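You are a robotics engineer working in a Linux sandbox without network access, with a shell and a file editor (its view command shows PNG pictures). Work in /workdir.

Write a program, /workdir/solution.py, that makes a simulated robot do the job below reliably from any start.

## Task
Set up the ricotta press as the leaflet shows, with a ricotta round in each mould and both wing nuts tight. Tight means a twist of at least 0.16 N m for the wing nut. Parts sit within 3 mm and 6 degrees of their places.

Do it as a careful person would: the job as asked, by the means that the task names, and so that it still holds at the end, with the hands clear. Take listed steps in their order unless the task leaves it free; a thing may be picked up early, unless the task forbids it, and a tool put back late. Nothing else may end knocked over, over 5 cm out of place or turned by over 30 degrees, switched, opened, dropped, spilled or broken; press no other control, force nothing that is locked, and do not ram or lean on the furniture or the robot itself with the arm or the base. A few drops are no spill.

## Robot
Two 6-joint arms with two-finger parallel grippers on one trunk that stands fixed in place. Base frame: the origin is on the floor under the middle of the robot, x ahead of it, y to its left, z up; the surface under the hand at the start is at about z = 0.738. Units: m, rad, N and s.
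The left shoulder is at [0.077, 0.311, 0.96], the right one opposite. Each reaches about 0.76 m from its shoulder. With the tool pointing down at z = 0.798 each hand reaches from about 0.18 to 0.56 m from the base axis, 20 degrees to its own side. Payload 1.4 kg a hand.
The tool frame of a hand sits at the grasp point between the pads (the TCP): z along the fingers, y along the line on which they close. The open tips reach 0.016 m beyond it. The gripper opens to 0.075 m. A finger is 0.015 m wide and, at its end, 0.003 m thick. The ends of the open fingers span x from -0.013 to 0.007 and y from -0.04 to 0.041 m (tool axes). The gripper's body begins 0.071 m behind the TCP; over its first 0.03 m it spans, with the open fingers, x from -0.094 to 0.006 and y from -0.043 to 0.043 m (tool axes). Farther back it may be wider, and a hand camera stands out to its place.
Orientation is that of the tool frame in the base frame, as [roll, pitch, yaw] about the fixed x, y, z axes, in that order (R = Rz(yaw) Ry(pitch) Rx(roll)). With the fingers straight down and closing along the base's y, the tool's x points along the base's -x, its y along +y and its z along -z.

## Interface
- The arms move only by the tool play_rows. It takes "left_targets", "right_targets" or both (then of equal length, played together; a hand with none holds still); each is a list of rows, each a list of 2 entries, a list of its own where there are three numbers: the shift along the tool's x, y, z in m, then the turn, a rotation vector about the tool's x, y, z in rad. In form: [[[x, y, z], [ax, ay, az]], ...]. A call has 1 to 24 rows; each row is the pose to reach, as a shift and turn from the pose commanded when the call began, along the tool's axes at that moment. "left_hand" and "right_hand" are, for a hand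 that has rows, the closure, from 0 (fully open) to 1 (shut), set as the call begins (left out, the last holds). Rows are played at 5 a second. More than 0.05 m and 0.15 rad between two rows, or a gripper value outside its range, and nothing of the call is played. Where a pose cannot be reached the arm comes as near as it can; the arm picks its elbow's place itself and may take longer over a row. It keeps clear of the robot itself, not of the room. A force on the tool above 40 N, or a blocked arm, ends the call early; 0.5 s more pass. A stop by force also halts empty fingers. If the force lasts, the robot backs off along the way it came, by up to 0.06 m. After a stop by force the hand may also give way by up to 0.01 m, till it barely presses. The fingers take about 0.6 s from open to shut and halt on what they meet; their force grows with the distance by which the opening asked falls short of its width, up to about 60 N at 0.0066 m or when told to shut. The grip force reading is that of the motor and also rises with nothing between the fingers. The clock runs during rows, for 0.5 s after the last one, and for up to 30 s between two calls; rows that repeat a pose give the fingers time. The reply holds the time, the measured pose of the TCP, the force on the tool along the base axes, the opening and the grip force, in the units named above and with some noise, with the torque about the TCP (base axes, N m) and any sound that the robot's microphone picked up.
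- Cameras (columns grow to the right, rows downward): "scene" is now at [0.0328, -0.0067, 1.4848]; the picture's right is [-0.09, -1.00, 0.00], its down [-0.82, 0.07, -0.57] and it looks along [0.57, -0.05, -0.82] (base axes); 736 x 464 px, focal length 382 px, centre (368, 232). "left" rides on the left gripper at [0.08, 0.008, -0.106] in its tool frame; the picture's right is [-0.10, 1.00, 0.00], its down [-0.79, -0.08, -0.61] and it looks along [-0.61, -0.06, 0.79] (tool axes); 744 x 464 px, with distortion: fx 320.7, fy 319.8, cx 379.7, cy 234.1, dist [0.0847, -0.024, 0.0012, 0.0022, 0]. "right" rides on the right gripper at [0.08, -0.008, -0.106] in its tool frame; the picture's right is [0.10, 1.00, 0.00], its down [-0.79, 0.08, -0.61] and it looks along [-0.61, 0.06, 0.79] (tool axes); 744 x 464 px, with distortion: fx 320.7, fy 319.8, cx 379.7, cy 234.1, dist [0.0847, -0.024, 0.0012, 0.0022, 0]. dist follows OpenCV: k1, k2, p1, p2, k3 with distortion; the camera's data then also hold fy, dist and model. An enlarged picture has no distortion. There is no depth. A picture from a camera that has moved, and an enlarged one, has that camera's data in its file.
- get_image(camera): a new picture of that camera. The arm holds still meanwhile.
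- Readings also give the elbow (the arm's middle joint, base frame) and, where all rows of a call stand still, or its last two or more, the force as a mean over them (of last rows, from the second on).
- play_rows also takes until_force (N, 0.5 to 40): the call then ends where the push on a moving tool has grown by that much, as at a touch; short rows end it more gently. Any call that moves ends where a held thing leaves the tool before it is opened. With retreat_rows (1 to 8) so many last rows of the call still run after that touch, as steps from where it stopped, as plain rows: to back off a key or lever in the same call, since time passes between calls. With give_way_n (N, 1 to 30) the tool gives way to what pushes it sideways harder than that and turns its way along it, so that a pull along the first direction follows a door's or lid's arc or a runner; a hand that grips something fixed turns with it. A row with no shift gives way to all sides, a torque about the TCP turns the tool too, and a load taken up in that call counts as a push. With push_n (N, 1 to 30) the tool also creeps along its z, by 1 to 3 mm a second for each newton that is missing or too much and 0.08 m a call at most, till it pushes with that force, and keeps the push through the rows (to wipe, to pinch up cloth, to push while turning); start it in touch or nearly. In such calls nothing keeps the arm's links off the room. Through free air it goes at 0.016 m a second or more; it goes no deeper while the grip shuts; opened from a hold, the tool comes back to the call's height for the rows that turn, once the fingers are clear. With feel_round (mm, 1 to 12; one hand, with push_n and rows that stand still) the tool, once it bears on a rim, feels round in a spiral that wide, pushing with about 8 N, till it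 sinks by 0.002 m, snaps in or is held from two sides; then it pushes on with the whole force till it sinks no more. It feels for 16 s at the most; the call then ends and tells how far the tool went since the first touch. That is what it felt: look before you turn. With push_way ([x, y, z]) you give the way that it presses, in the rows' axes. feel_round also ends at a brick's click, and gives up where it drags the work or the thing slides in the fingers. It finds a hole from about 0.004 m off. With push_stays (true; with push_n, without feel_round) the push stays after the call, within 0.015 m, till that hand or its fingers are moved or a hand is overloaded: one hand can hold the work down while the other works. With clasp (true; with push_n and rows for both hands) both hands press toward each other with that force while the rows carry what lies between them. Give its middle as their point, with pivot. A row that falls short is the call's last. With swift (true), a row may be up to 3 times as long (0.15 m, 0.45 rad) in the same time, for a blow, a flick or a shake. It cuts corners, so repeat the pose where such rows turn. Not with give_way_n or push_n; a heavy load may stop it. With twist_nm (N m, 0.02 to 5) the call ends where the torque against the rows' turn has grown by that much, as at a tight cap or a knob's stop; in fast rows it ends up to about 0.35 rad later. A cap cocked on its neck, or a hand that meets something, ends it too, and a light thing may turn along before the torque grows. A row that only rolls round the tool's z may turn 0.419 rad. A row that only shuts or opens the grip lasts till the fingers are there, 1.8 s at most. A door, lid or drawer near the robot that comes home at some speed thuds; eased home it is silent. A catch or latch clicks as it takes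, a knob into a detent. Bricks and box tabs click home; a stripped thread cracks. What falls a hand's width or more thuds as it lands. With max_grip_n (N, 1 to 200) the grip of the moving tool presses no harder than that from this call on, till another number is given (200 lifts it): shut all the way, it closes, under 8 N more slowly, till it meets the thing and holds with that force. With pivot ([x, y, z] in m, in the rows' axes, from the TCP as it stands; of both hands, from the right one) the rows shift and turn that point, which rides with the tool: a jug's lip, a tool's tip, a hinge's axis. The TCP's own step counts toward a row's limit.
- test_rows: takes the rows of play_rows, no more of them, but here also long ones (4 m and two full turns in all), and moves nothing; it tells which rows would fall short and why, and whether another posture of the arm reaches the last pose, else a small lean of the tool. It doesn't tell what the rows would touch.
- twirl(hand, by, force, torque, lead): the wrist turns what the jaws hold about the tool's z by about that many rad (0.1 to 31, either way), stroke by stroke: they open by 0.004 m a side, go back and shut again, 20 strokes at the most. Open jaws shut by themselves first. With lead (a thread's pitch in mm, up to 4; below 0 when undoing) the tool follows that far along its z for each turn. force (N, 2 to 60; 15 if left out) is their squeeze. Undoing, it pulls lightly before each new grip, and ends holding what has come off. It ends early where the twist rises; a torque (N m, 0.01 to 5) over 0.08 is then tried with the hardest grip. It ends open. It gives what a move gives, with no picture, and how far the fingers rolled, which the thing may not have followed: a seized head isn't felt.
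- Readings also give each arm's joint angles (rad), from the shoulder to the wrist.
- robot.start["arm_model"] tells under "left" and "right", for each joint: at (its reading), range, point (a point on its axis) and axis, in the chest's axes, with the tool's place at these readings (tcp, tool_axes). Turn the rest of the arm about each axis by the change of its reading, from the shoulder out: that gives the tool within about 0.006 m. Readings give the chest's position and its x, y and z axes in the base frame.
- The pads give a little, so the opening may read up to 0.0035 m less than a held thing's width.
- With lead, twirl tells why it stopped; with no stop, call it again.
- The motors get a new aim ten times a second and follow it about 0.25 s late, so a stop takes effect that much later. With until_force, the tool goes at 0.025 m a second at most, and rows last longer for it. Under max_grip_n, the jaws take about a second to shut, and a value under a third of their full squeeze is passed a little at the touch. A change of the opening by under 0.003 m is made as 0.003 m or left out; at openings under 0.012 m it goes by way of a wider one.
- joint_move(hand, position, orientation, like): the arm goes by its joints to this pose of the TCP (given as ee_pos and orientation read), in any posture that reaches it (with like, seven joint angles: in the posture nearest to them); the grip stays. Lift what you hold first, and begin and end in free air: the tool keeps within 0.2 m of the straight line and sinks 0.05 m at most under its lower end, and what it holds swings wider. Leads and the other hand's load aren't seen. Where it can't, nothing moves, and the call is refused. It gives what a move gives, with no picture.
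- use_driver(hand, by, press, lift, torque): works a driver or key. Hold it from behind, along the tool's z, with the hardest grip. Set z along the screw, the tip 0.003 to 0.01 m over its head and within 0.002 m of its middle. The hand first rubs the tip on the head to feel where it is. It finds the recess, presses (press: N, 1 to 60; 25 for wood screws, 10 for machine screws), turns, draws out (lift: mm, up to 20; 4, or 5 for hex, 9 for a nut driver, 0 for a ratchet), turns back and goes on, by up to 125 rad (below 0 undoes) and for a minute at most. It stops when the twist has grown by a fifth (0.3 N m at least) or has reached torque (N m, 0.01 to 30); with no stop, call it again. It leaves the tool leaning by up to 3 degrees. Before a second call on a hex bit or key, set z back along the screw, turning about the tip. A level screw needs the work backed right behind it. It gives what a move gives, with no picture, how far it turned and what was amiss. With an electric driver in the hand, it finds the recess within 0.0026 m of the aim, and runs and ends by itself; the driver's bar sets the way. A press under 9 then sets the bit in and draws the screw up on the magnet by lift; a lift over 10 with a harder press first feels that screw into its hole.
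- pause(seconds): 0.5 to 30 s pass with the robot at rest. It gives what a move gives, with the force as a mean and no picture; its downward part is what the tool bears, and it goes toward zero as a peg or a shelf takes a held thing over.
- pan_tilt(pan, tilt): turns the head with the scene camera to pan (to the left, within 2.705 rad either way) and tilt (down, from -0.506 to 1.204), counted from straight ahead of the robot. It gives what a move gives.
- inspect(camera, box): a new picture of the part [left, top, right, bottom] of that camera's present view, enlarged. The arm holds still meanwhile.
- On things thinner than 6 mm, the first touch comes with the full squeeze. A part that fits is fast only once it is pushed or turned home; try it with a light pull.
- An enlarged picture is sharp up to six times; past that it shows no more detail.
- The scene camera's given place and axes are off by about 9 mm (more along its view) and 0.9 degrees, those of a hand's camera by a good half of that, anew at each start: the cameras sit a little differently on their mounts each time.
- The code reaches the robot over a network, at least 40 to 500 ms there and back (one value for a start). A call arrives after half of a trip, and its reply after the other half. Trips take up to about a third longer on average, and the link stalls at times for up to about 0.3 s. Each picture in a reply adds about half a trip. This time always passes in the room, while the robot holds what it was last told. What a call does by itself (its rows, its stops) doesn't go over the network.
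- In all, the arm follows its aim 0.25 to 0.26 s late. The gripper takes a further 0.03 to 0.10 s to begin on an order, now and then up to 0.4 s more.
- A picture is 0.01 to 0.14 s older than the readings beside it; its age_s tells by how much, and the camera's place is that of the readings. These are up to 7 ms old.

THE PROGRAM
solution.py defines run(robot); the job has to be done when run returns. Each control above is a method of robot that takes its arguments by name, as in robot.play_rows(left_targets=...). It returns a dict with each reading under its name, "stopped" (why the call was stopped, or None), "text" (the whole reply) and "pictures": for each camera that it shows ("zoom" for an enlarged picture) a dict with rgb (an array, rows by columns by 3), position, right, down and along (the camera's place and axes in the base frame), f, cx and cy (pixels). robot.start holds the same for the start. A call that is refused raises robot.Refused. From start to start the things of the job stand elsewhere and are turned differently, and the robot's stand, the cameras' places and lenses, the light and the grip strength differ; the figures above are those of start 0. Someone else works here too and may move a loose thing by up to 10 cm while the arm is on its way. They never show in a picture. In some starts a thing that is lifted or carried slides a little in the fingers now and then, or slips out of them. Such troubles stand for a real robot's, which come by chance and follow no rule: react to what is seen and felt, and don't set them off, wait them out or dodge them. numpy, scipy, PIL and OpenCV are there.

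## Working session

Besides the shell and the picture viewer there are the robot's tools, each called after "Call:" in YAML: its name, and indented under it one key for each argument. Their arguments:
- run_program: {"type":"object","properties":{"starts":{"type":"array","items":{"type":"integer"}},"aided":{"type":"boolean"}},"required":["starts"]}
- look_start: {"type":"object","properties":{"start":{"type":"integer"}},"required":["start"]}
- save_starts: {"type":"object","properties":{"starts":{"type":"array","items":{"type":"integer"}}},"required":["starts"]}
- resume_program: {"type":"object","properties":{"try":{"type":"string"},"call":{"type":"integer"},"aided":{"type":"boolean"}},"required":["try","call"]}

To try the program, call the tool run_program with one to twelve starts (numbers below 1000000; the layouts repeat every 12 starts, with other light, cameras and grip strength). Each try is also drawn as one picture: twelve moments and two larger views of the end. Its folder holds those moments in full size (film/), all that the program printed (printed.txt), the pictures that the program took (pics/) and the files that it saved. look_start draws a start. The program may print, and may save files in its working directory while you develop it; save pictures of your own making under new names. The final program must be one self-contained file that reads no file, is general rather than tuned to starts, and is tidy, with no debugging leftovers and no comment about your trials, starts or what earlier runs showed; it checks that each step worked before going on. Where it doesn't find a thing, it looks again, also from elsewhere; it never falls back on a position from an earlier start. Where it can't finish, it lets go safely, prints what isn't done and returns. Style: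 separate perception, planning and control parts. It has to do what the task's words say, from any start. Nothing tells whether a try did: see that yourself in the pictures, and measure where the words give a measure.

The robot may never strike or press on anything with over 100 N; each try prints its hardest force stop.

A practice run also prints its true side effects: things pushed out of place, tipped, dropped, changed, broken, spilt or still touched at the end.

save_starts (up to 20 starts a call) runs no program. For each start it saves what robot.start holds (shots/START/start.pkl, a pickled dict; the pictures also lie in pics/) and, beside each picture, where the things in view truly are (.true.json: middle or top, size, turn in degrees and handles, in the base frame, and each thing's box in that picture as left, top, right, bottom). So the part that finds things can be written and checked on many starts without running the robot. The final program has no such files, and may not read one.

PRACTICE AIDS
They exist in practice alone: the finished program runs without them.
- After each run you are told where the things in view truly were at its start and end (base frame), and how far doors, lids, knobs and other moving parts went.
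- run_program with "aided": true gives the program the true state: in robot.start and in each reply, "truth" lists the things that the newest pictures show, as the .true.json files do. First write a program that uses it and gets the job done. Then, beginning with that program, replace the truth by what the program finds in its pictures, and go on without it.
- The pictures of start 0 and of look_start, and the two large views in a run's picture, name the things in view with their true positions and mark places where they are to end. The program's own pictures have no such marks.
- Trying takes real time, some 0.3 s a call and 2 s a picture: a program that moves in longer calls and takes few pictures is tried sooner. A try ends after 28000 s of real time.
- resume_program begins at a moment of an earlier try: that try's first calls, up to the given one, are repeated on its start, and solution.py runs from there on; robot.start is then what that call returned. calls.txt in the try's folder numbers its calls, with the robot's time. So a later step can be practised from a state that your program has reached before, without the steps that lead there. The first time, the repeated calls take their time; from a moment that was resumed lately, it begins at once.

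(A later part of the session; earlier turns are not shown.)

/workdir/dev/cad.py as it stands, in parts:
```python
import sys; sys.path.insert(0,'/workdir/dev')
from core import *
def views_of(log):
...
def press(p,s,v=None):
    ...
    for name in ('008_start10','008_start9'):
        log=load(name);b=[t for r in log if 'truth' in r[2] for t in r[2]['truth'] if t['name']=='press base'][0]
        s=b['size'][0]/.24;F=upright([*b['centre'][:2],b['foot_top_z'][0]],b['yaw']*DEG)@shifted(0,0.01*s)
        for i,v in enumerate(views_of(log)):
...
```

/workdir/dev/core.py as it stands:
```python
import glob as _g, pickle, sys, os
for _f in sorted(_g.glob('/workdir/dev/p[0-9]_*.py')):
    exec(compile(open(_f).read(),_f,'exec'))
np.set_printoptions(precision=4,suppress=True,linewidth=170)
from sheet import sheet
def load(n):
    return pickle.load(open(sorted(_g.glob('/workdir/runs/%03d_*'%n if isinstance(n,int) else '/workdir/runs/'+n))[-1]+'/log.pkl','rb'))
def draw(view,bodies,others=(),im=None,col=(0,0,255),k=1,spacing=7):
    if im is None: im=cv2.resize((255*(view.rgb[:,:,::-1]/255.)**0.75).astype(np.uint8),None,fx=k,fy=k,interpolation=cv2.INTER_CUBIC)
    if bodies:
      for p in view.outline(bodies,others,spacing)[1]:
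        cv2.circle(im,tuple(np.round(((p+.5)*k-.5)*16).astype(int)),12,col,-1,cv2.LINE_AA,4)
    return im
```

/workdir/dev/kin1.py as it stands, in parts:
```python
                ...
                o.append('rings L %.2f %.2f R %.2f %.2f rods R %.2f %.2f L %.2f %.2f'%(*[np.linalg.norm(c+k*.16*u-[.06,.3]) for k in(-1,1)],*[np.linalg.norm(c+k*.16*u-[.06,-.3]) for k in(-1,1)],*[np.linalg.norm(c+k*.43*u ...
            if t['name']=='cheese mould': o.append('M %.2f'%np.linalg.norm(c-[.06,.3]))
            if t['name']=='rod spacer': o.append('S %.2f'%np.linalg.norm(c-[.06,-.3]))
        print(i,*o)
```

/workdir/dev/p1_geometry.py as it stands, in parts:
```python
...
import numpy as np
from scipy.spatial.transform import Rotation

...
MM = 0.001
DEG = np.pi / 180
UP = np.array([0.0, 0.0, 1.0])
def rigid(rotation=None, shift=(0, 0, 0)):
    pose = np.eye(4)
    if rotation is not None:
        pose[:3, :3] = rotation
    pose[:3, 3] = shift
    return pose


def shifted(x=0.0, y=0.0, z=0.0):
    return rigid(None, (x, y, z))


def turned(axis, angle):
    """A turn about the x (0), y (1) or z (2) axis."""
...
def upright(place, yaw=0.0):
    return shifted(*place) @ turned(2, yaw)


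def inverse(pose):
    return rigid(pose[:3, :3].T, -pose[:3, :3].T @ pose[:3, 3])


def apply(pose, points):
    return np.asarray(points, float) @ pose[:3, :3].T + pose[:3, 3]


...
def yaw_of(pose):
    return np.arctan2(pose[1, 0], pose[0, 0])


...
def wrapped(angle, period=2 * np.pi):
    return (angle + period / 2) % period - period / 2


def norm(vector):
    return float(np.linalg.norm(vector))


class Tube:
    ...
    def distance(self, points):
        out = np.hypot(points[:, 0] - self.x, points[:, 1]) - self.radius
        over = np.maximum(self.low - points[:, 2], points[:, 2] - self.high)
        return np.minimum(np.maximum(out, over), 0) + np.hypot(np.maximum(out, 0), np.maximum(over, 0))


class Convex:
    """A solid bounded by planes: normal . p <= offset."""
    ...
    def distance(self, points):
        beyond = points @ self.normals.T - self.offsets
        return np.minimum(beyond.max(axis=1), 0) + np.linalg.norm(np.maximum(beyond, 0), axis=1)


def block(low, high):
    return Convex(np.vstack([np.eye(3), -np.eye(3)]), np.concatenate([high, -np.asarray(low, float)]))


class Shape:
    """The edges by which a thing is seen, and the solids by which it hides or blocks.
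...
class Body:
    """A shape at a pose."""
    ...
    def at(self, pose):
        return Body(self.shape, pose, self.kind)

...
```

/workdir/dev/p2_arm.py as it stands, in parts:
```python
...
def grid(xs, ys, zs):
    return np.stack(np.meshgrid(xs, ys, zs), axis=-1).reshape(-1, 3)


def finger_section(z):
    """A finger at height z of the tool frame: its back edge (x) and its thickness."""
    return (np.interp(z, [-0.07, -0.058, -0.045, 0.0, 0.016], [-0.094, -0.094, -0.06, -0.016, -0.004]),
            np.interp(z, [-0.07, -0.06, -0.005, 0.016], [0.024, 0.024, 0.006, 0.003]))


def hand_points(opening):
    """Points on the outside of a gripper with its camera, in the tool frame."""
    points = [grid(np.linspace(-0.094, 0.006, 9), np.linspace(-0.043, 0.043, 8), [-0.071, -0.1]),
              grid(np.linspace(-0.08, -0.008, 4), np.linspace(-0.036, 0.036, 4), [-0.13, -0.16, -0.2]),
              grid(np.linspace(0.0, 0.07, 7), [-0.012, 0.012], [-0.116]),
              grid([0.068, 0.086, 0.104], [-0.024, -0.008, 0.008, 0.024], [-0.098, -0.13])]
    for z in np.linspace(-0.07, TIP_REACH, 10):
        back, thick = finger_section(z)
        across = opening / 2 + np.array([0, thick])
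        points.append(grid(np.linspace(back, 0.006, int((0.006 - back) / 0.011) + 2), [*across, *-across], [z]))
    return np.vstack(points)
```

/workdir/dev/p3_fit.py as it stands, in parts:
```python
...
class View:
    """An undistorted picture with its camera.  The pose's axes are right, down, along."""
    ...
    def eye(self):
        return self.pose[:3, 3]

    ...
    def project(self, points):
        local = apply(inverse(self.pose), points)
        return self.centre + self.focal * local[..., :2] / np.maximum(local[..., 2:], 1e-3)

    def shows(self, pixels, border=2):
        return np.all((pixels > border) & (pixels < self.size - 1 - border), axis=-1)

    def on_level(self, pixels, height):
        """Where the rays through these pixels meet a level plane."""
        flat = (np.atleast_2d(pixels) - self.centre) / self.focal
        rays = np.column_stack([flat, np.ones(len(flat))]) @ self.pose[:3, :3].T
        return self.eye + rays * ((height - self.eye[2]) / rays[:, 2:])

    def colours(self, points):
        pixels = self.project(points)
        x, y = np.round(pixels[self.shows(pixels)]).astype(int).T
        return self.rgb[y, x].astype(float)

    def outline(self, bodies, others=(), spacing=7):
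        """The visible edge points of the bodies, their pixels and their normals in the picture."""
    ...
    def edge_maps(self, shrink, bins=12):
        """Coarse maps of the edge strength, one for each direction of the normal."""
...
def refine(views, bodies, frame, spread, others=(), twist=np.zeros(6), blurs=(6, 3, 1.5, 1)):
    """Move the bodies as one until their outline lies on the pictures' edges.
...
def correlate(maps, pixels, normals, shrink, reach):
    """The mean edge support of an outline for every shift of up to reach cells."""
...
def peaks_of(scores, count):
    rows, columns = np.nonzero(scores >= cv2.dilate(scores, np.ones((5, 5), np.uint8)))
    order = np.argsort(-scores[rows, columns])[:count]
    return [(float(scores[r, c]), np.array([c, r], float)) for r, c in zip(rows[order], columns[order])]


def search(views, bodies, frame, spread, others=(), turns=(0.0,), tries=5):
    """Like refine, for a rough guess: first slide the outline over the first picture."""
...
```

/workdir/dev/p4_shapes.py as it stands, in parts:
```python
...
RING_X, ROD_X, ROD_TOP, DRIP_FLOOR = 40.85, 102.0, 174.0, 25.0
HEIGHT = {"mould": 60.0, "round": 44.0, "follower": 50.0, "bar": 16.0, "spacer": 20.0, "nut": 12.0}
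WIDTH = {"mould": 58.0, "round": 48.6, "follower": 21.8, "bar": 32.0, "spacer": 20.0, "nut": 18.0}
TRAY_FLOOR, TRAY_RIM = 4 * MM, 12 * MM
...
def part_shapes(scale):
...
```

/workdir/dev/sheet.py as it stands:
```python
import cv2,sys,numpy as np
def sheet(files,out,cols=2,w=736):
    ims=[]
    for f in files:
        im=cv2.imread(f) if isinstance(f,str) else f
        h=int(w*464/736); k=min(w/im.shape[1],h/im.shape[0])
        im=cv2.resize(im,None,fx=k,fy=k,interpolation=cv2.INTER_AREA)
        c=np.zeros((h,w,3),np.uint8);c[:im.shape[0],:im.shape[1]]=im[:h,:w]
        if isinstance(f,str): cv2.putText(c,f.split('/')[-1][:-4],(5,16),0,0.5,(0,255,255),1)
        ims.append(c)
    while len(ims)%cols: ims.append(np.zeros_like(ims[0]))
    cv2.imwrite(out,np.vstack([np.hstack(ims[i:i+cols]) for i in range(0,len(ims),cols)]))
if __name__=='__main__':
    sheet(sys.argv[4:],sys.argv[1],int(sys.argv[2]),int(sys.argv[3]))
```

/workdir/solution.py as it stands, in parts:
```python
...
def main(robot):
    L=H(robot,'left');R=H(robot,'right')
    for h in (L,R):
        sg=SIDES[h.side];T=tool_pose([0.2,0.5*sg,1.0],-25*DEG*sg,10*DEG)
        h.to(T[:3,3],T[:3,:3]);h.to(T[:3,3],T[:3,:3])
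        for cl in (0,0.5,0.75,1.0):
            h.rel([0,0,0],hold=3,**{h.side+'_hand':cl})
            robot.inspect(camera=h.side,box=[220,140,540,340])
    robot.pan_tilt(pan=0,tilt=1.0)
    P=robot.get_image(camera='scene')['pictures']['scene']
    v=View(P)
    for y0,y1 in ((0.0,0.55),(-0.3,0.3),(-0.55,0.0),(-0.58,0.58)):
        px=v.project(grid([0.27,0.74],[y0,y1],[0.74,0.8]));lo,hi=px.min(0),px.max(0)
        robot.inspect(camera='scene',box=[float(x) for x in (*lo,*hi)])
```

```bash
cd /workdir/dev && python - <<'EOF'
s=open('p2_arm.py').read()
a=s.index('def finger_section');b=s.index('def hand_points')
s=s[:a]+'''def finger_section(z):
    """A finger at height z of the tool frame: its back edge (x) and its thickness."""
    return (np.interp(z, [-0.058, -0.045, -0.02, 0.002, 0.016], [-0.094, -0.062, -0.037, -0.017, -0.005]),
            np.interp(z, [-0.052, -0.0114, 0.016], [0.024, 0.0077, 0.003]))


'''+s[b:]
open('p2_arm.py','w').write(s)
s=open('p3_fit.py').read()
s=s.replace('''    def colours(self, points):''','''    def from_above(self, middle, half, cell=MM):
        """A square around middle as seen from straight above, true to scale on that level."""
        count = int(2 * half / cell)
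        centre = (count - 1) / 2
        corners = np.array([[0, 0], [count, 0], [count, count], [0, count]], np.float32)
        points = np.asarray(middle) + np.column_stack([(centre - corners[:, ::-1]) * cell, np.zeros(4)])
        warp = cv2.getPerspectiveTransform(self.project(points).astype(np.float32), corners)
        return View({"rgb": cv2.warpPerspective(self.rgb, warp, (count, count), borderMode=cv2.BORDER_REPLICATE),
                     "f": 1 / cell, "cx": centre, "cy": centre, "position": middle + UP,
                     "right": [0, -1, 0], "down": [-1, 0, 0], "along": [0, 0, -1]})

    def colours(self, points):''')
s+='''

def sweep(view, shapes, height, middle, half, yaws, count, shrink=2):
    """Likely places of an upright shape in a square, judged by its level edges at one height."""
    top = view.from_above(middle + height * UP, half)
    maps, reach, found = top.edge_maps(shrink), int(half / MM / shrink), []
    for shape in shapes:
        points, tangents = shape.outline(UP, 4 * MM)
        level = (np.abs(points[:, 2] - height) < 2 * MM) & (np.abs(tangents[:, 2]) < 0.5)
        for yaw in yaws:
            pose = upright(middle, yaw)
            normals = (tangents[level] @ pose[:3, :3].T)[:, :2] * [-1, 1]
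            scores = correlate(maps, top.project(apply(pose, points[level])), normals, shrink, reach)
            for score, cell in peaks_of(scores, count):
                place = middle + np.append((reach - cell[::-1]) * shrink * MM, 0)
                found.append((score, Body(shape, upright(place, yaw))))
    best = []
    for _, body in sorted(found, key=lambda entry: -entry[0]):
        if len(best) < count and all(norm(body.place - other.place) > 8 * MM for other in best):
            best.append(body)
    return best
'''
open('p3_fit.py','w').write(s)
EOF
cat > /tmp/s1.py <<'EOF'
import sys,time; sys.path.insert(0,'/workdir/dev')
from cad import *
NAME={'cheese mould':'mould','ricotta round':'round','wooden follower':'follower','pressing bar':'bar','rod spacer':'spacer','wing nut':'nut','press base':'press'}
def rods(sh,T,s): return [Body(sh['rod'],T@shifted(e*ROD_X*s*MM,0,ROD_TOP*s*MM),'rod') for e in(-1,1)]
for n in range(12):
    t0=time.time()
    log=load('009_start%d'%n);vs=[v for v in views_of(log) if v.cam=='scene']
    truth=[r for c,k,r in log if c=='get_image'][0]['truth'];tp=[t for t in truth if t['name']=='press base'][0]
    z0=0.741;v=vs[1]
    scales=[.92,.96,1,1.04,1.08];shs=[part_shapes(s) for s in scales]
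    c=sweep(v,[sh['press'] for sh in shs],31*MM,np.array([.5,0,z0]),.3,np.arange(0,180,5)*DEG,3,shrink=3)
    res=[]
    for b in c:
        i=[sh['press'] for sh in shs].index(b.shape)
        f=refine([v],[b]+rods(shs[i],b.pose,scales[i]),b.pose,[.02,.02,.03,.01,.01,.05]);res.append((f.score,i,f.motion@b.pose))
    sc,i,T=max(res,key=lambda r:r[0]);k=(v.eye[2]-z0)/(v.eye[2]-T[2,3]);s=scales[i]*k;P=upright(v.eye+k*(T[:3,3]-v.eye),yaw_of(T))
    print(n,'press',np.round([r[0] for r in res],2),'s %.3f true %.3f'%(s,tp['size'][0]/.24),np.round((P[:3,3]-[*tp['centre'][:2],tp['foot_top_z'][0]])*1e3),'%.1f'%(wrapped(yaw_of(P)-tp['yaw']*DEG,np.pi)/DEG),'%.1fs'%(time.time()-t0))
    sh=part_shapes(s);off=P[:3,3]-[*tp['centre'][:2],0]
    for kind,h,v,y,yaws in (('mould',60,vs[0],.28,[0]),('round',43,vs[0],.28,[0]),('follower',8,vs[0],.28,[0]),('bar',16,vs[2],-.28,np.arange(0,180,3)*DEG),('spacer',20,vs[2],-.28,[0]),('nut',12,vs[2],-.28,[0])):
        mid=np.array([.5,y,z0+.004]);out=[]
        for b in sweep(v,[sh[kind]],h*s*MM,mid,.28,yaws,8):
            best=None
            for yaw in (np.arange(0,180,20)*DEG if kind=='nut' else [0]):
                T=b.pose@turned(2,yaw)
                f=refine([v],[b.at(T)],T,[.004,.004,.0005,.002,.002,.1],blurs=(2,1.5,1))
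                if best is None or f.score>best[0]: best=(f.score,f.motion@T)
            d=min(norm((best[1][:2,3]-off[:2]-t['centre'][:2])) for t in truth if NAME.get(t['name'])==kind)
            col=np.median(v.colours(apply(best[1],grid([-.004,0,.004],[-.004,0,.004],[HEIGHT[kind]*s*MM]))),axis=0)
            out.append((best[0],d,col))
        out.sort(key=lambda o:-o[0])
        print('   %8s'%kind,' '.join('%.2f%s'%(o[0],'*' if o[1]<.025 else ' ') for o in out[:6]),[o[2].astype(int).tolist() for o in out[:3]])
    print('   %.1fs'%(time.time()-t0))
EOF
python /tmp/s1.py
```

```text
0 press [0.62 0.25 0.27] s 0.921 true 0.925 [9. 6. 3.] 0.1 0.9s
      mould 0.73* 0.73* 0.33  0.31  0.23  0.23  [[97, 87, 83], [100, 89, 85], [162, 147, 146]]
      round 0.76* 0.73* 0.39  0.35  0.30  0.28  [[203, 177, 147], [188, 161, 130], [93, 83, 79]]
   follower 0.65* 0.62* 0.35  0.32  0.29  0.27  [[170, 119, 60], [186, 135, 73], [77, 91, 129]]
        bar 0.80* 0.35  0.35  0.34  0.34  0.34  [[103, 66, 40], [66, 74, 104], [66, 75, 104]]
     spacer 0.70* 0.70* 0.48  0.43  0.32  0.28  [[46, 41, 41], [50, 47, 46], [98, 85, 79]]
        nut 0.57* 0.57* 0.54  0.49  0.38  0.38  [[79, 67, 65], [99, 85, 81], [49, 44, 42]]
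   1.8s
1 press [0.53 0.26 0.25] s 1.033 true 1.050 [-6.  9.  0.] 0.8 0.9s
      mould 0.68* 0.68* 0.37  0.31  0.29  0.22  [[131, 124, 97], [127, 121, 96], [224, 226, 209]]
      round 0.71* 0.70* 0.34  0.33  0.29  0.28  [[211, 202, 149], [200, 185, 129], [126, 118, 92]]
   follower 0.52* 0.48* 0.32  0.30  0.26  0.23  [[147, 116, 54], [151, 120, 55], [68, 89, 100]]
        bar 0.68* 0.55* 0.52* 0.48  0.46* 0.43* [[134, 93, 55], [135, 94, 55], [130, 91, 52]]
     spacer 0.70* 0.68* 0.41  0.38  0.32  0.29  [[36, 33, 30], [16, 15, 11], [127, 124, 107]]
        nut 0.65* 0.61* 0.52  0.49  0.36  0.35  [[61, 53, 41], [51, 46, 39], [22, 21, 17]]
   1.8s
2 press [0.52 0.25 0.35] s 1.045 true 1.058 [ -5. -10.  -5.] -0.1 0.8s
      mould 0.64* 0.63* 0.34  0.33  0.21  0.20  [[173, 162, 129], [169, 156, 126], [209, 198, 166]]
      round 0.65* 0.63* 0.28  0.27  0.27  0.26  [[253, 250, 201], [253, 249, 186], [157, 144, 115]]
   follower 0.54* 0.53* 0.29  0.26  0.25  0.24  [[209, 155, 86], [224, 172, 98], [193, 154, 88]]
        bar 0.78* 0.63* 0.63* 0.56  0.51  0.28  [[132, 95, 55], [130, 94, 55], [136, 99, 60]]
     spacer 0.72* 0.72* 0.48  0.41  0.34  0.34  [[28, 26, 23], [32, 30, 25], [132, 127, 105]]
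        nut 0.57* 0.53* 0.53  0.52  0.41  0.34  [[85, 82, 64], [105, 102, 82], [10, 9, 9]]
   1.7s
3 press [0.54 0.24 0.22] s 1.070 true 1.071 [16.  0. -1.] 0.2 0.8s
      mould 0.65* 0.64* 0.35  0.28  0.20  0.19  [[125, 118, 103], [120, 113, 99], [224, 225, 222]]
      round 0.70* 0.69* 0.29  0.28  0.27  0.27  [[252, 233, 181], [255, 246, 201], [128, 122, 107]]
   follower 0.55* 0.52* 0.34  0.30  0.23  0.23  [[208, 160, 116], [178, 133, 96], [91, 117, 126]]
        bar 0.69* 0.61* 0.58  0.58* 0.56  0.54  [[136, 104, 85], [134, 102, 83], [133, 102, 83]]
     spacer 0.72* 0.70* 0.42  0.41  0.30  0.29  [[41, 39, 36], [25, 22, 19], [91, 91, 88]]
        nut 0.58* 0.55* 0.49  0.48  0.36  0.33  [[28, 26, 26], [36, 36, 34], [25, 22, 19]]
   1.7s
4 press [0.57 0.57 0.22] s 1.040 true 1.008 [24.  2. -7.] -1.8 0.8s
      mould 0.63* 0.61* 0.39  0.38  0.24  0.22  [[111, 105, 95], [116, 108, 100], [237, 246, 251]]
      round 0.61* 0.57* 0.32  0.32  0.30  0.24  [[223, 201, 153], [228, 203, 149], [109, 101, 92]]
   follower 0.49* 0.48* 0.29  0.26  0.24  0.23  [[197, 141, 69], [227, 166, 87], [154, 123, 62]]
        bar 0.77* 0.59  0.57* 0.51  0.31  0.23* [[103, 68, 47], [103, 66, 44], [106, 70, 47]]
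     spacer 0.65* 0.64* 0.40  0.37  0.29  0.28  [[35, 33, 30], [35, 33, 30], [99, 98, 90]]
        nut 0.50  0.49* 0.49* 0.47  0.33  0.32  [[33, 30, 30], [99, 93, 85], [62, 61, 63]]
   1.7s
5 press [0.59 0.61 0.31] s 0.944 true 0.963 [5. 7. 9.] -0.2 0.8s
      mould 0.73* 0.73* 0.44  0.31  0.22  0.22  [[89, 90, 79], [90, 91, 79], [231, 243, 242]]
      round 0.75* 0.73* 0.36  0.33  0.30  0.28  [[197, 188, 143], [185, 173, 129], [86, 87, 75]]
   follower 0.62* 0.60* 0.35  0.30  0.28  0.24  [[160, 119, 64], [174, 134, 74], [66, 94, 109]]
        bar 0.78* 0.62* 0.58* 0.54  0.32  0.30  [[103, 70, 47], [104, 70, 45], [103, 70, 46]]
     spacer 0.67* 0.65* 0.41  0.41  0.33  0.30  [[48, 47, 42], [40, 38, 34], [90, 88, 78]]
        nut 0.55* 0.54* 0.50  0.47  0.36  0.35  [[60, 60, 54], [92, 88, 77], [21, 19, 16]]
   1.6s
6 press [0.55 0.3  0.29] s 1.010 true 1.050 [-13.  -8.   6.] -0.1 0.8s
      mould 0.74* 0.72* 0.29  0.26  0.22  0.20  [[113, 113, 108], [109, 109, 104], [148, 155, 155]]
      round 0.76* 0.74* 0.34  0.29  0.27  0.26  [[223, 217, 185], [239, 237, 207], [100, 98, 94]]
   follower 0.57* 0.52* 0.35  0.33  0.29  0.26  [[177, 135, 97], [183, 145, 103], [70, 96, 130]]
        bar 0.77* 0.61* 0.58  0.55  0.50  0.47  [[111, 83, 67], [110, 83, 67], [107, 78, 61]]
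     spacer 0.70* 0.68* 0.47  0.47  0.44  0.38  [[39, 41, 42], [41, 41, 41], [181, 176, 173]]
        nut 0.60  0.55* 0.55* 0.54  0.50  0.48  [[125, 123, 117], [74, 74, 75], [107, 107, 107]]
   1.6s
7 press [0.52 0.27 0.25] s 1.011 true 1.058 [-19. -11.   9.] 0.4 0.8s
      mould 0.68* 0.67* 0.26  0.25  0.23  0.19  [[125, 112, 103], [123, 111, 101], [174, 161, 154]]
      round 0.68* 0.67* 0.33  0.31  0.30  0.25  [[218, 190, 151], [240, 220, 187], [114, 69, 45]]
   follower 0.51* 0.46* 0.35  0.31  0.24  0.24  [[189, 124, 85], [189, 126, 84], [79, 98, 138]]
        bar 0.70* 0.55* 0.54  0.41  0.34  0.33  [[125, 83, 65], [122, 79, 60], [129, 85, 66]]
     spacer 0.68* 0.66* 0.50  0.49  0.48  0.39  [[55, 51, 50], [45, 43, 42], [110, 96, 95]]
        nut 0.60* 0.60* 0.54  0.52  0.48  0.45  [[119, 103, 100], [18, 25, 32], [114, 99, 97]]
   1.6s
8 press [0.58 0.27 0.26] s 1.058 true 1.050 [ 9. -8. -6.] 1.0 0.8s
      mould 0.75* 0.74* 0.29  0.26  0.23  0.19  [[123, 121, 100], [111, 111, 89], [150, 152, 133]]
      round 0.77* 0.77* 0.29  0.25  0.25  0.24  [[203, 197, 138], [219, 216, 155], [97, 96, 78]]
   follower 0.61* 0.56* 0.33  0.29  0.26  0.25  [[178, 135, 85], [179, 137, 87], [71, 95, 112]]
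        bar 0.77* 0.59  0.58* 0.56* 0.51  0.51  [[95, 65, 49], [96, 66, 50], [90, 62, 45]]
     spacer 0.66* 0.65* 0.45  0.43  0.34  0.29  [[22, 21, 18], [45, 46, 38], [86, 85, 74]]
        nut 0.57* 0.57* 0.49  0.46  0.36  0.34  [[29, 31, 23], [37, 38, 36], [28, 28, 24]]
   1.7s
9 press [0.54 0.29 0.27] s 1.050 true 1.054 [ 32. -10.  -9.] -0.6 0.8s
      mould 0.73* 0.72* 0.29  0.29  0.23  0.20  [[112, 95, 88], [112, 97, 88], [150, 130, 125]]
      round 0.76* 0.73* 0.34  0.31  0.30  0.29  [[246, 195, 163], [255, 217, 183], [109, 67, 43]]
   follower 0.57* 0.57* 0.35  0.32  0.26  0.24  [[178, 113, 68], [182, 116, 69], [74, 85, 104]]
        bar 0.76* 0.61* 0.60* 0.59  0.54  0.50  [[131, 81, 64], [132, 81, 65], [131, 83, 68]]
     spacer 0.70* 0.68* 0.44  0.44  0.31  0.31  [[25, 20, 17], [45, 38, 38], [96, 83, 81]]
        nut 0.57* 0.55* 0.52  0.49  0.38  0.35  [[44, 39, 40], [57, 50, 56], [36, 29, 26]]
   1.8s
10 press [0.61 0.31 0.26] s 0.964 true 0.979 [ 2. 10.  9.] 0.5 0.8s
      mould 0.72* 0.71* 0.42  0.29  0.29  0.20  [[103, 99, 88], [109, 105, 93], [233, 237, 244]]
      round 0.71* 0.69* 0.34  0.34  0.32  0.24  [[177, 160, 130], [161, 144, 114], [80, 77, 67]]
   follower 0.56* 0.52* 0.30  0.30  0.25  0.24  [[184, 133, 85], [164, 120, 79], [60, 77, 95]]
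        bar 0.79* 0.58* 0.54* 0.51  0.25  0.24  [[102, 71, 53], [102, 70, 51], [106, 73, 54]]
     spacer 0.69* 0.67* 0.41  0.41  0.31  0.31  [[31, 30, 28], [41, 41, 39], [104, 96, 88]]
        nut 0.55* 0.54* 0.49  0.48  0.37  0.34  [[53, 51, 49], [101, 95, 86], [35, 34, 32]]
   1.7s
11 press [0.54 0.27 0.31] s 1.060 true 1.075 [ 7. -9.  2.] -0.8 0.8s
      mould 0.69* 0.68* 0.27  0.25  0.24  0.21  [[131, 112, 99], [136, 114, 102], [175, 152, 141]]
      round 0.73* 0.72* 0.34  0.25  0.25  0.24  [[255, 226, 178], [255, 241, 198], [131, 94, 57]]
   follower 0.56* 0.54* 0.35  0.31  0.25  0.24  [[221, 167, 104], [212, 155, 97], [78, 85, 99]]
        bar 0.76* 0.58  0.49  0.49  0.46  0.33  [[144, 96, 72], [139, 90, 67], [192, 131, 94]]
     spacer 0.64* 0.63* 0.37  0.37  0.34  0.28  [[44, 38, 37], [64, 56, 52], [120, 103, 89]]
        nut 0.50* 0.48  0.48* 0.46  0.42  0.37  [[120, 103, 89], [45, 37, 33], [80, 73, 72]]
   1.7s
```

```bash
cd /workdir/dev
cat >> p4_shapes.py <<'EOF'


def finger_shape(opening):
    """Both fingers as the hand's camera sees them, in the tool frame."""
    edges = [[(6.3, 3.36, 13), (6.39, 7.65, -11.4), (6.56, 15.27, -30)], [(7, 0.2, 14.72), (7, 1.8, 14.72)],
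             [(4, 0, 15.7), (-4.66, 0, 15.7), (-17.25, 0, 1.92), (-36.98, 1.38, -20)]]
    return Shape(lines=[[(x * MM, sign * (opening / 2 + y * MM), z * MM) for x, y, z in edge]
                        for sign in (-1, 1) for edge in edges])


def finger_screen(opening):
    """Solids a little larger than the fingers and the gripper's body: what they hide."""
    solids = [block([-0.094, -0.06, -0.1], [0.008, 0.06, -0.068])]
    for sign in (-1, 1):
        for heights in ((0.0168, 0.002, -0.0114), (-0.0114, -0.045, -0.068)):
            corners = []
            for z in heights:
                back, thick = finger_section(z)
                corners.append(grid([back - MM, 0.0078], sign * (opening / 2 + np.array([-0.5 * MM, thick + MM])), [z]))
            planes = ConvexHull(np.vstack(corners)).equations
            solids.append(Convex(planes[:, :3], -planes[:, 3]))
    return Shape(solids=solids)
EOF
sed -i 's/^from scipy.spatial.transform import Rotation/from scipy.spatial import ConvexHull\nfrom scipy.spatial.transform import Rotation/' p1_geometry.py
cat > p5_bench.py <<'EOF'

# ----------------------------------------------------------------------------
# Perception: what is where on the bench
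# ----------------------------------------------------------------------------
ENDS = (-1, 1)
SEAT_X = {"mould": RING_X, "round": RING_X, "follower": RING_X, "bar": 0.0, "spacer": ROD_X, "nut": ROD_X}
SEAT_Z = {"mould": 25.0, "round": 27.5, "follower": 71.5, "bar": 121.5, "spacer": 137.5, "nut": 157.5}
WORK_AREA = np.array([[0.22, -0.62], [0.76, 0.62]])
TABLE_GUESS = 0.741


class Trouble(Exception):
    """A step has not gone as it should."""


class Bench:
    """The press, the parts and the trays, in the frame that the scene camera gives."""

    def __init__(self):
        self.table, self.scale, self.scale_doubt = TABLE_GUESS, 1.0, 0.025
        self.shapes = part_shapes(self.scale)
        self.press, self.trays, self.loose, self.seated = None, [], [], {}

    def size(self, millimetres):
        return millimetres * MM * self.scale

    def body(self, kind, pose):
        return Body(self.shapes[kind], pose, kind)

    def rod(self, end):
        return self.body("rod", self.press.pose @ shifted(end * self.size(ROD_X), 0, self.size(ROD_TOP)))

    def seat(self, kind, end):
        return self.press.pose @ shifted(end * self.size(SEAT_X[kind]), 0, self.size(SEAT_Z[kind]))

    def assembly(self):
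        return [self.press, *map(self.rod, ENDS), *self.seated.values()]

    def everything(self):
        return [*self.assembly(), *self.loose, *self.trays]

    def move_press(self, pose):
        motion = pose @ inverse(self.press.pose)
        for body in (self.press, *self.seated.values()):
            body.pose = motion @ body.pose

    def rescale(self, scale, eye):
        """Take the parts to be of another size, and so at another distance from the scene camera."""
        factor, self.scale, self.shapes = scale / self.scale, scale, part_shapes(scale)
        self.table = eye[2] + factor * (self.table - eye[2])
        for body in (self.press, *self.seated.values(), *self.loose, *self.trays):
            body.pose = rigid(body.pose[:3, :3], eye + factor * (body.place - eye))
            body.shape = self.shapes.get(body.kind, body.shape)

    def floor_at(self, place):
        on_tray = any(tray.distance(np.array([[*place[:2], self.table + 2 * MM]]))[0] <= 0 for tray in self.trays)
        return self.table + TRAY_FLOOR * on_tray


class Camera:
    """Takes enlarged pictures of given points."""

    def __init__(self, link, name, picture):
        self.link, self.name, self.wide = link, name, View(picture)
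        self.distortion = picture["dist"][:2] if "dist" in picture else (0.0, 0.0)

    def pixels(self, local):
        flat = np.clip(local[:, :2] / np.maximum(local[:, 2:], 0.02), -1.2, 1.2)
        squared = np.sum(flat ** 2, axis=1, keepdims=True)
        return self.wide.centre + self.wide.focal * flat * (
            1 + self.distortion[0] * squared + self.distortion[1] * squared ** 2)

    def enlarge(self, local):
        """A picture that takes in these points, given in the camera's own frame."""
        size = self.wide.size
        pixels = np.clip(self.pixels(local), 0, size)
        low, high = pixels.min(axis=0), pixels.max(axis=0)
        half = size / 2 * np.clip(np.max((high - low) / size), 0.2, 1.0)
        middle = np.clip((low + high) / 2, half, size - half)
        box = [float(edge) for edge in (*(middle - half), *(middle + half))]
        return View(self.link.call("inspect", camera=self.name, box=box)["pictures"]["zoom"])


def box_around(bodies, margin):
    """Corner points of the room that the bodies' edges take up, with a margin."""
    corners = []
    for body in bodies:
        points = body.shape.outline(UP, 5 * MM)[0]
        corners.append(apply(body.pose, grid(*zip(points.min(axis=0) - margin, points.max(axis=0) + margin))))
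    return np.vstack(corners)


class Surveyor:
    """Finds the press, the trays and the parts with the scene camera."""

    SOUGHT = (("mould", 2, 60, 0.5), ("round", 2, 43, 0.48), ("bar", 1, 16, 0.55),
              ("follower", 2, 8, 0.4), ("spacer", 2, 20, 0.54), ("nut", 2, 12, 0.4))

    def __init__(self, link, bench):
        self.bench = bench
        link.call("pan_tilt", pan=0.0, tilt=1.0)
        self.camera = Camera(link, "scene", link.call("get_image", camera="scene")["pictures"]["scene"])
        self.eye = self.camera.wide.eye

    def view_of(self, points):
        return self.camera.enlarge(apply(inverse(self.camera.wide.pose), points))

    def tile(self, middle, half):
        return self.view_of(middle + grid([-half, half], [-half, half], [0, 0.05]))

    def find_press(self, scales):
        """Sweep the middle of the table for the drip tray; its size in the picture gives the scale."""
        bench, found = self.bench, []
        for y in (0.0, 0.2, -0.2):
            middle = np.array([0.48, y, bench.table])
            view, shapes = self.tile(middle, 0.27), {part_shapes(s)["press"]: s for s in scales}
            for body in sweep(view, shapes, bench.size(31), middle, 0.3, np.arange(0, 180, 5) * DEG, 3, shrink=3):
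                fit = refine([view], [body], body.pose, [0.02, 0.02, 0.03, 0.01, 0.01, 0.05])
                found.append((fit.score, shapes[body.shape], fit.motion @ body.pose))
            score, scale, pose = max(found, key=lambda entry: entry[0])
            if score > 0.42:
                factor = (self.eye[2] - bench.table) / (self.eye[2] - pose[2, 3])
                return upright(self.eye + factor * (pose[:3, 3] - self.eye), yaw_of(pose)), scale * factor
        raise Trouble("the press is not to be seen")

    def survey_press(self):
        bench = self.bench
        if bench.press is None:
            pose, bench.scale = self.find_press(np.linspace(0.9, 1.1, 6))
            bench.shapes = part_shapes(bench.scale)
            bench.press = bench.body("press", pose)
        elif not bench.seated:
            pose = self.find_press([bench.scale])[0]
            bench.move_press(pose)
        else:
            self.follow_press()

    def follow_press(self):
        """Find the press again, with what is on it, near where it was."""
        bench = self.bench
        for spread, turns in ((0.008, [0]), (0.05, np.arange(-60, 61, 4) * DEG)):
            view = self.view_of(box_around(bench.assembly(), 0.02 + 2 * spread))
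            fit = search([view], bench.assembly(), bench.press.pose,
                         [spread, spread, 0.004, 0.01, 0.01, 5 * spread], turns=turns)
            if fit.score > 0.36:
                pose = fit.motion @ bench.press.pose
                place = view.on_level(view.project(pose[:3, 3]), bench.table)[0]
                return bench.move_press(upright(place, yaw_of(pose)))
        raise Trouble("the press is not to be seen")

    def survey_trays(self):
        """The trays are the large blue patches."""
        bench = self.bench
        middle = np.array([0.5, 0.0, bench.table + TRAY_RIM])
        view = self.view_of(grid(*WORK_AREA.T, [bench.table]))
        top = view.from_above(middle, 0.66, cell=2 * MM)
        red, _, blue = cv2.GaussianBlur(top.rgb.astype(np.float32), (0, 0), 1).transpose(2, 0, 1)
        mask = cv2.morphologyEx(np.uint8(blue - red > 0.1 * (blue + red) + 2), cv2.MORPH_OPEN, np.ones((3, 3)))
        bench.trays = []
        for contour in cv2.findContours(mask, cv2.RETR_EXTERNAL, cv2.CHAIN_APPROX_SIMPLE)[0]:
            corners = top.on_level(cv2.boxPoints(cv2.minAreaRect(contour)), middle[2])
            long, wide = sorted((corners[1] - corners[0], corners[2] - corners[1]), key=norm, reverse=True)
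            if 0.2 < norm(long) < 0.45 and 0.09 < norm(wide) < 0.3:
                x, y = norm(long) / 2, norm(wide) / 2
                rims = [block([-x, e * y - 0.004 - 0.004 * e, 0], [x, e * y + 0.004 - 0.004 * e, TRAY_RIM]) for e in ENDS]
                rims += [block([e * x - 0.004 - 0.004 * e, -y, 0], [e * x + 0.004 - 0.004 * e, y, TRAY_RIM]) for e in ENDS]
                pose = upright([*corners.mean(axis=0)[:2], bench.table], np.arctan2(long[1], long[0]))
                bench.trays.append(Body(Shape(solids=[block([-x, -y, 0], [x, y, TRAY_FLOOR]), *rims]), pose, "tray"))

    def survey_parts(self):
        """Find the parts that stand loose on the trays or the table."""
        bench = self.bench
        middles = [np.array([0.49, y, bench.table + TRAY_FLOOR]) for y in (0.36, 0.0, -0.36)]
        tiles = [(self.tile(middle, 0.24), middle) for middle in middles]
        bench.loose = []
        for kind, number, height, least in self.SOUGHT:
            number -= sum(body.kind == kind for body in bench.seated.values())
            found = [self.examine(view, kind, body.pose) for view, middle in tiles if number
                     for body in sweep(view, [bench.shapes[kind]], bench.size(height), middle, 0.25,
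                                       np.arange(0, 180, 3) * DEG if kind == "bar" else [0], 8)
                     if self.is_vacant(body.place)]
            for score, body in sorted(found, key=lambda entry: -entry[0]):
                if number and score > least and self.is_vacant(body.place):
                    bench.loose.append(body)
                    number -= 1

    def is_vacant(self, place):
        bench = self.bench
        point = np.array([[*place[:2], bench.table + 0.01]])
        return (all(body.distance(point)[0] > 0.008 for body in [bench.press, *bench.loose])
                and all(norm((body.place - place)[:2]) > 0.018 for body in bench.loose))

    def examine(self, view, kind, pose):
        """How well a part of this kind stands at about this pose, and where exactly."""
        bench, fits = self.bench, []
        pose = upright(view.on_level(view.project(pose[:3, 3]), bench.floor_at(pose[:3, 3]))[0], yaw_of(pose))
        expected = len(view.outline([bench.body(kind, pose)])[0])
        for yaw in np.arange(0, 180, 15) * DEG if kind == "nut" else [0]:
            body = bench.body(kind, pose @ turned(2, yaw))
            fit = refine([view], [body], body.pose, [0.004, 0.004, 0.0005, 0.002, 0.002, 0.1],
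                         [*bench.assembly(), *bench.loose], blurs=(2, 1.5, 1))
            moved = fit.motion @ body.pose
            fits.append((fit.score * min(1.0, 1.6 * fit.count / max(expected, 1)),
                         body.at(upright([*moved[:2, 3], pose[2, 3]], yaw_of(moved)))))
        score, body = max(fits, key=lambda entry: entry[0])
        return score * view.shows(view.project(box_around([body], -2 * MM))).mean(), body
EOF
cat > /tmp/s2.py <<'EOF'
import sys,time; sys.path.insert(0,'/workdir/dev')
from cad import *
import core
NAME={'cheese mould':'mould','ricotta round':'round','wooden follower':'follower','pressing bar':'bar','rod spacer':'spacer','wing nut':'nut','press base':'press','curd tray':'tray','press bar tray':'tray'}
for n in range(12):
    t0=time.time()
    log=load('009_start%d'%n);vs=[v for v in views_of(log) if v.cam=='scene']
    g=[r for c,k,r in log if c=='get_image'][0];truth=g['truth']
    class L:
        def call(s,c,**k): return g
    b=Bench();S=Surveyor(L(),b)
    def vo(p):
        y=p[:,1];return vs[3] if y.max()-y.min()>1 else vs[0] if y.mean()>.1 else vs[2] if y.mean()<-.1 else vs[1]
    S.view_of=vo
    S.survey_press();S.survey_trays();S.survey_parts()
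    tp=[t for t in truth if t['name']=='press base'][0]
    b.rescale(tp['size'][0]/.24,S.eye)
    A=[];B=[];dy=[]
    for o in b.loose+b.trays:
        t=min([t for t in truth if NAME.get(t['name'])==o.kind],key=lambda t:norm(o.place[:2]-t['centre'][:2]));A.append(o.place[:2]-t['centre'][:2])
        if o.kind in('nut','bar'): dy.append(wrapped(yaw_of(o.pose)-t['yaw']*DEG,np.pi)/DEG)
    A=np.array(A)*1e3
    print(n,len(b.loose),len(b.trays),'mean',np.round(A.mean(0)),'dev',np.round(np.linalg.norm(A-A.mean(0),axis=1)).astype(int),np.round(dy),'dz %.0f'%((b.table-tp['foot_top_z'][0])*1e3),'%.1fs'%(time.time()-t0))
EOF
python /tmp/s2.py
```

```text
0 11 2 mean [23. 48.] dev [ 41  40  42  40  49  42  41  51  51  51  50  48 545] [ 0. -0. -0.] dz -1 3.1s
1 10 2 mean [0. 9.] dev [7 9 5 8 6 5 6 6 7 8 6 7] [1. 1. 1.] dz -22 3.5s
2 11 0 mean [11. -2.] dev [ 7 10  7 10  8  8 10 10 10 11 11] [-0. -2. -0.] dz -21 3.1s
3 11 2 mean [22. -1.] dev [11  9  7  6 10  6  4 55 20 12 14  5 13] [0. 0. 1.] dz -9 3.4s
4 9 2 mean [ 12. -55.] dev [ 60  57  60  48  63  44  47  51  48  60 526] [-2. -2. -3.] dz 8 3.4s
5 11 2 mean [20. 41.] dev [ 38  38  39  39  41  40  39  42  41  41  41  40 480] [0. 0. 2.] dz -2 3.1s
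6 11 2 mean [ 9. 31.] dev [ 37  34  35  33  50  34  32  52  51  52  52  49 509] [-0. -2. -1.] dz -36 3.3s
7 11 2 mean [ 7. 31.] dev [ 32  31  31  34  49  34  32  51  52  53  54  49 498] [1. 1. 0.] dz -31 3.5s
8 11 2 mean [21. 35.] dev [ 36  38  39  38  49  40  39  50  50  51  52  48 525] [ 1. -1.  0.] dz -7 3.3s
9 11 2 mean [27. 32.] dev [ 39  37  37  36  47  35  34  53  73  47  49  48 496] [-1. -3. -1.] dz -22 3.4s
10 11 2 mean [ 10. -36.] dev [ 48  50  47  49  40  48  49  38  38  39  38  47 531] [ 0. -1.  1.] dz -9 3.7s
11 11 1 mean [  6. -10.] dev [ 8  6  6  7  2  7  7  3  3  3  4 30] [-1. -1. -1.] dz -7 3.4s
```

```bash
cd /workdir/dev && python - <<'EOF'
s=open('/tmp/s2.py').read()
s=s.replace("for n in range(12):","ims=[]\nfor n in (1,3,4,9,2,11):").split("    tp=[t for t in truth")[0]
s+='''    v=vs[3];im=draw(v,b.loose+b.assembly(),k=1,spacing=3)
    for o in b.loose: cv2.putText(im,o.kind[0],tuple(v.project(o.place).astype(int)+[12,0]),0,.6,(0,255,255),1)
    ims.append(im[60:400])
    print(n,[o.kind for o in b.loose])
    for t in truth:
        if 'tray' in t['name']:
            c=v.colours(np.array(t['centre'])+grid(np.linspace(-.12,.12,12),np.linspace(-.05,.05,6),[0]));q=(c[:,2]-c[:,0])/(c[:,2]+c[:,0]);print('  ',np.median(c,0),np.percentile(q,[30,50,90]))
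    print('  wood',np.median(v.colours(grid([.33,.35],[-.05,0,.05],[.74])),0))
cv2.imwrite('/tmp/a.png',np.vstack([np.hstack(ims[i:i+2]) for i in range(0,6,2)]))
'''
open('/tmp/s3.py','w').write(s)
EOF
python /tmp/s3.py
```

```text
1 ['mould', 'mould', 'round', 'round', 'bar', 'follower', 'spacer', 'spacer', 'nut', 'nut']
   [84. 95. 91.] [-0.0654  0.136   0.1869]
   [90.5 96.  99.5] [-0.1454 -0.0661  0.193 ]
  wood [144.  109.   71.5]
3 ['mould', 'mould', 'round', 'round', 'bar', 'follower', 'follower', 'spacer', 'spacer', 'nut', 'nut']
   [ 99.5 115.  115. ] [-0.1128  0.0324  0.1746]
   [115.5 118.  126. ] [-0.0627  0.1091  0.1663]
  wood [140.5 118.5  77. ]
4 ['mould', 'mould', 'round', 'bar', 'follower', 'spacer', 'spacer', 'nut', 'nut']
   [ 91.5 112.  119. ] [-0.079   0.183   0.2206]
  wood [135.  109.5  60.5]
9 ['mould', 'mould', 'round', 'round', 'bar', 'follower', 'follower', 'spacer', 'spacer', 'nut', 'nut']
   [84. 83. 89.] [-0.1054  0.1184  0.1735]
  wood [129.   90.5  72.5]
2 ['mould', 'mould', 'round', 'round', 'bar', 'follower', 'follower', 'spacer', 'spacer', 'nut', 'nut']
  wood [192.5 153.5  94. ]
11 ['mould', 'mould', 'round', 'round', 'bar', 'follower', 'follower', 'spacer', 'spacer', 'nut', 'nut']
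   [100.5 100.  106.5] [-0.2342  0.0968  0.1303]
  wood [177.  120.5  83.5]
```

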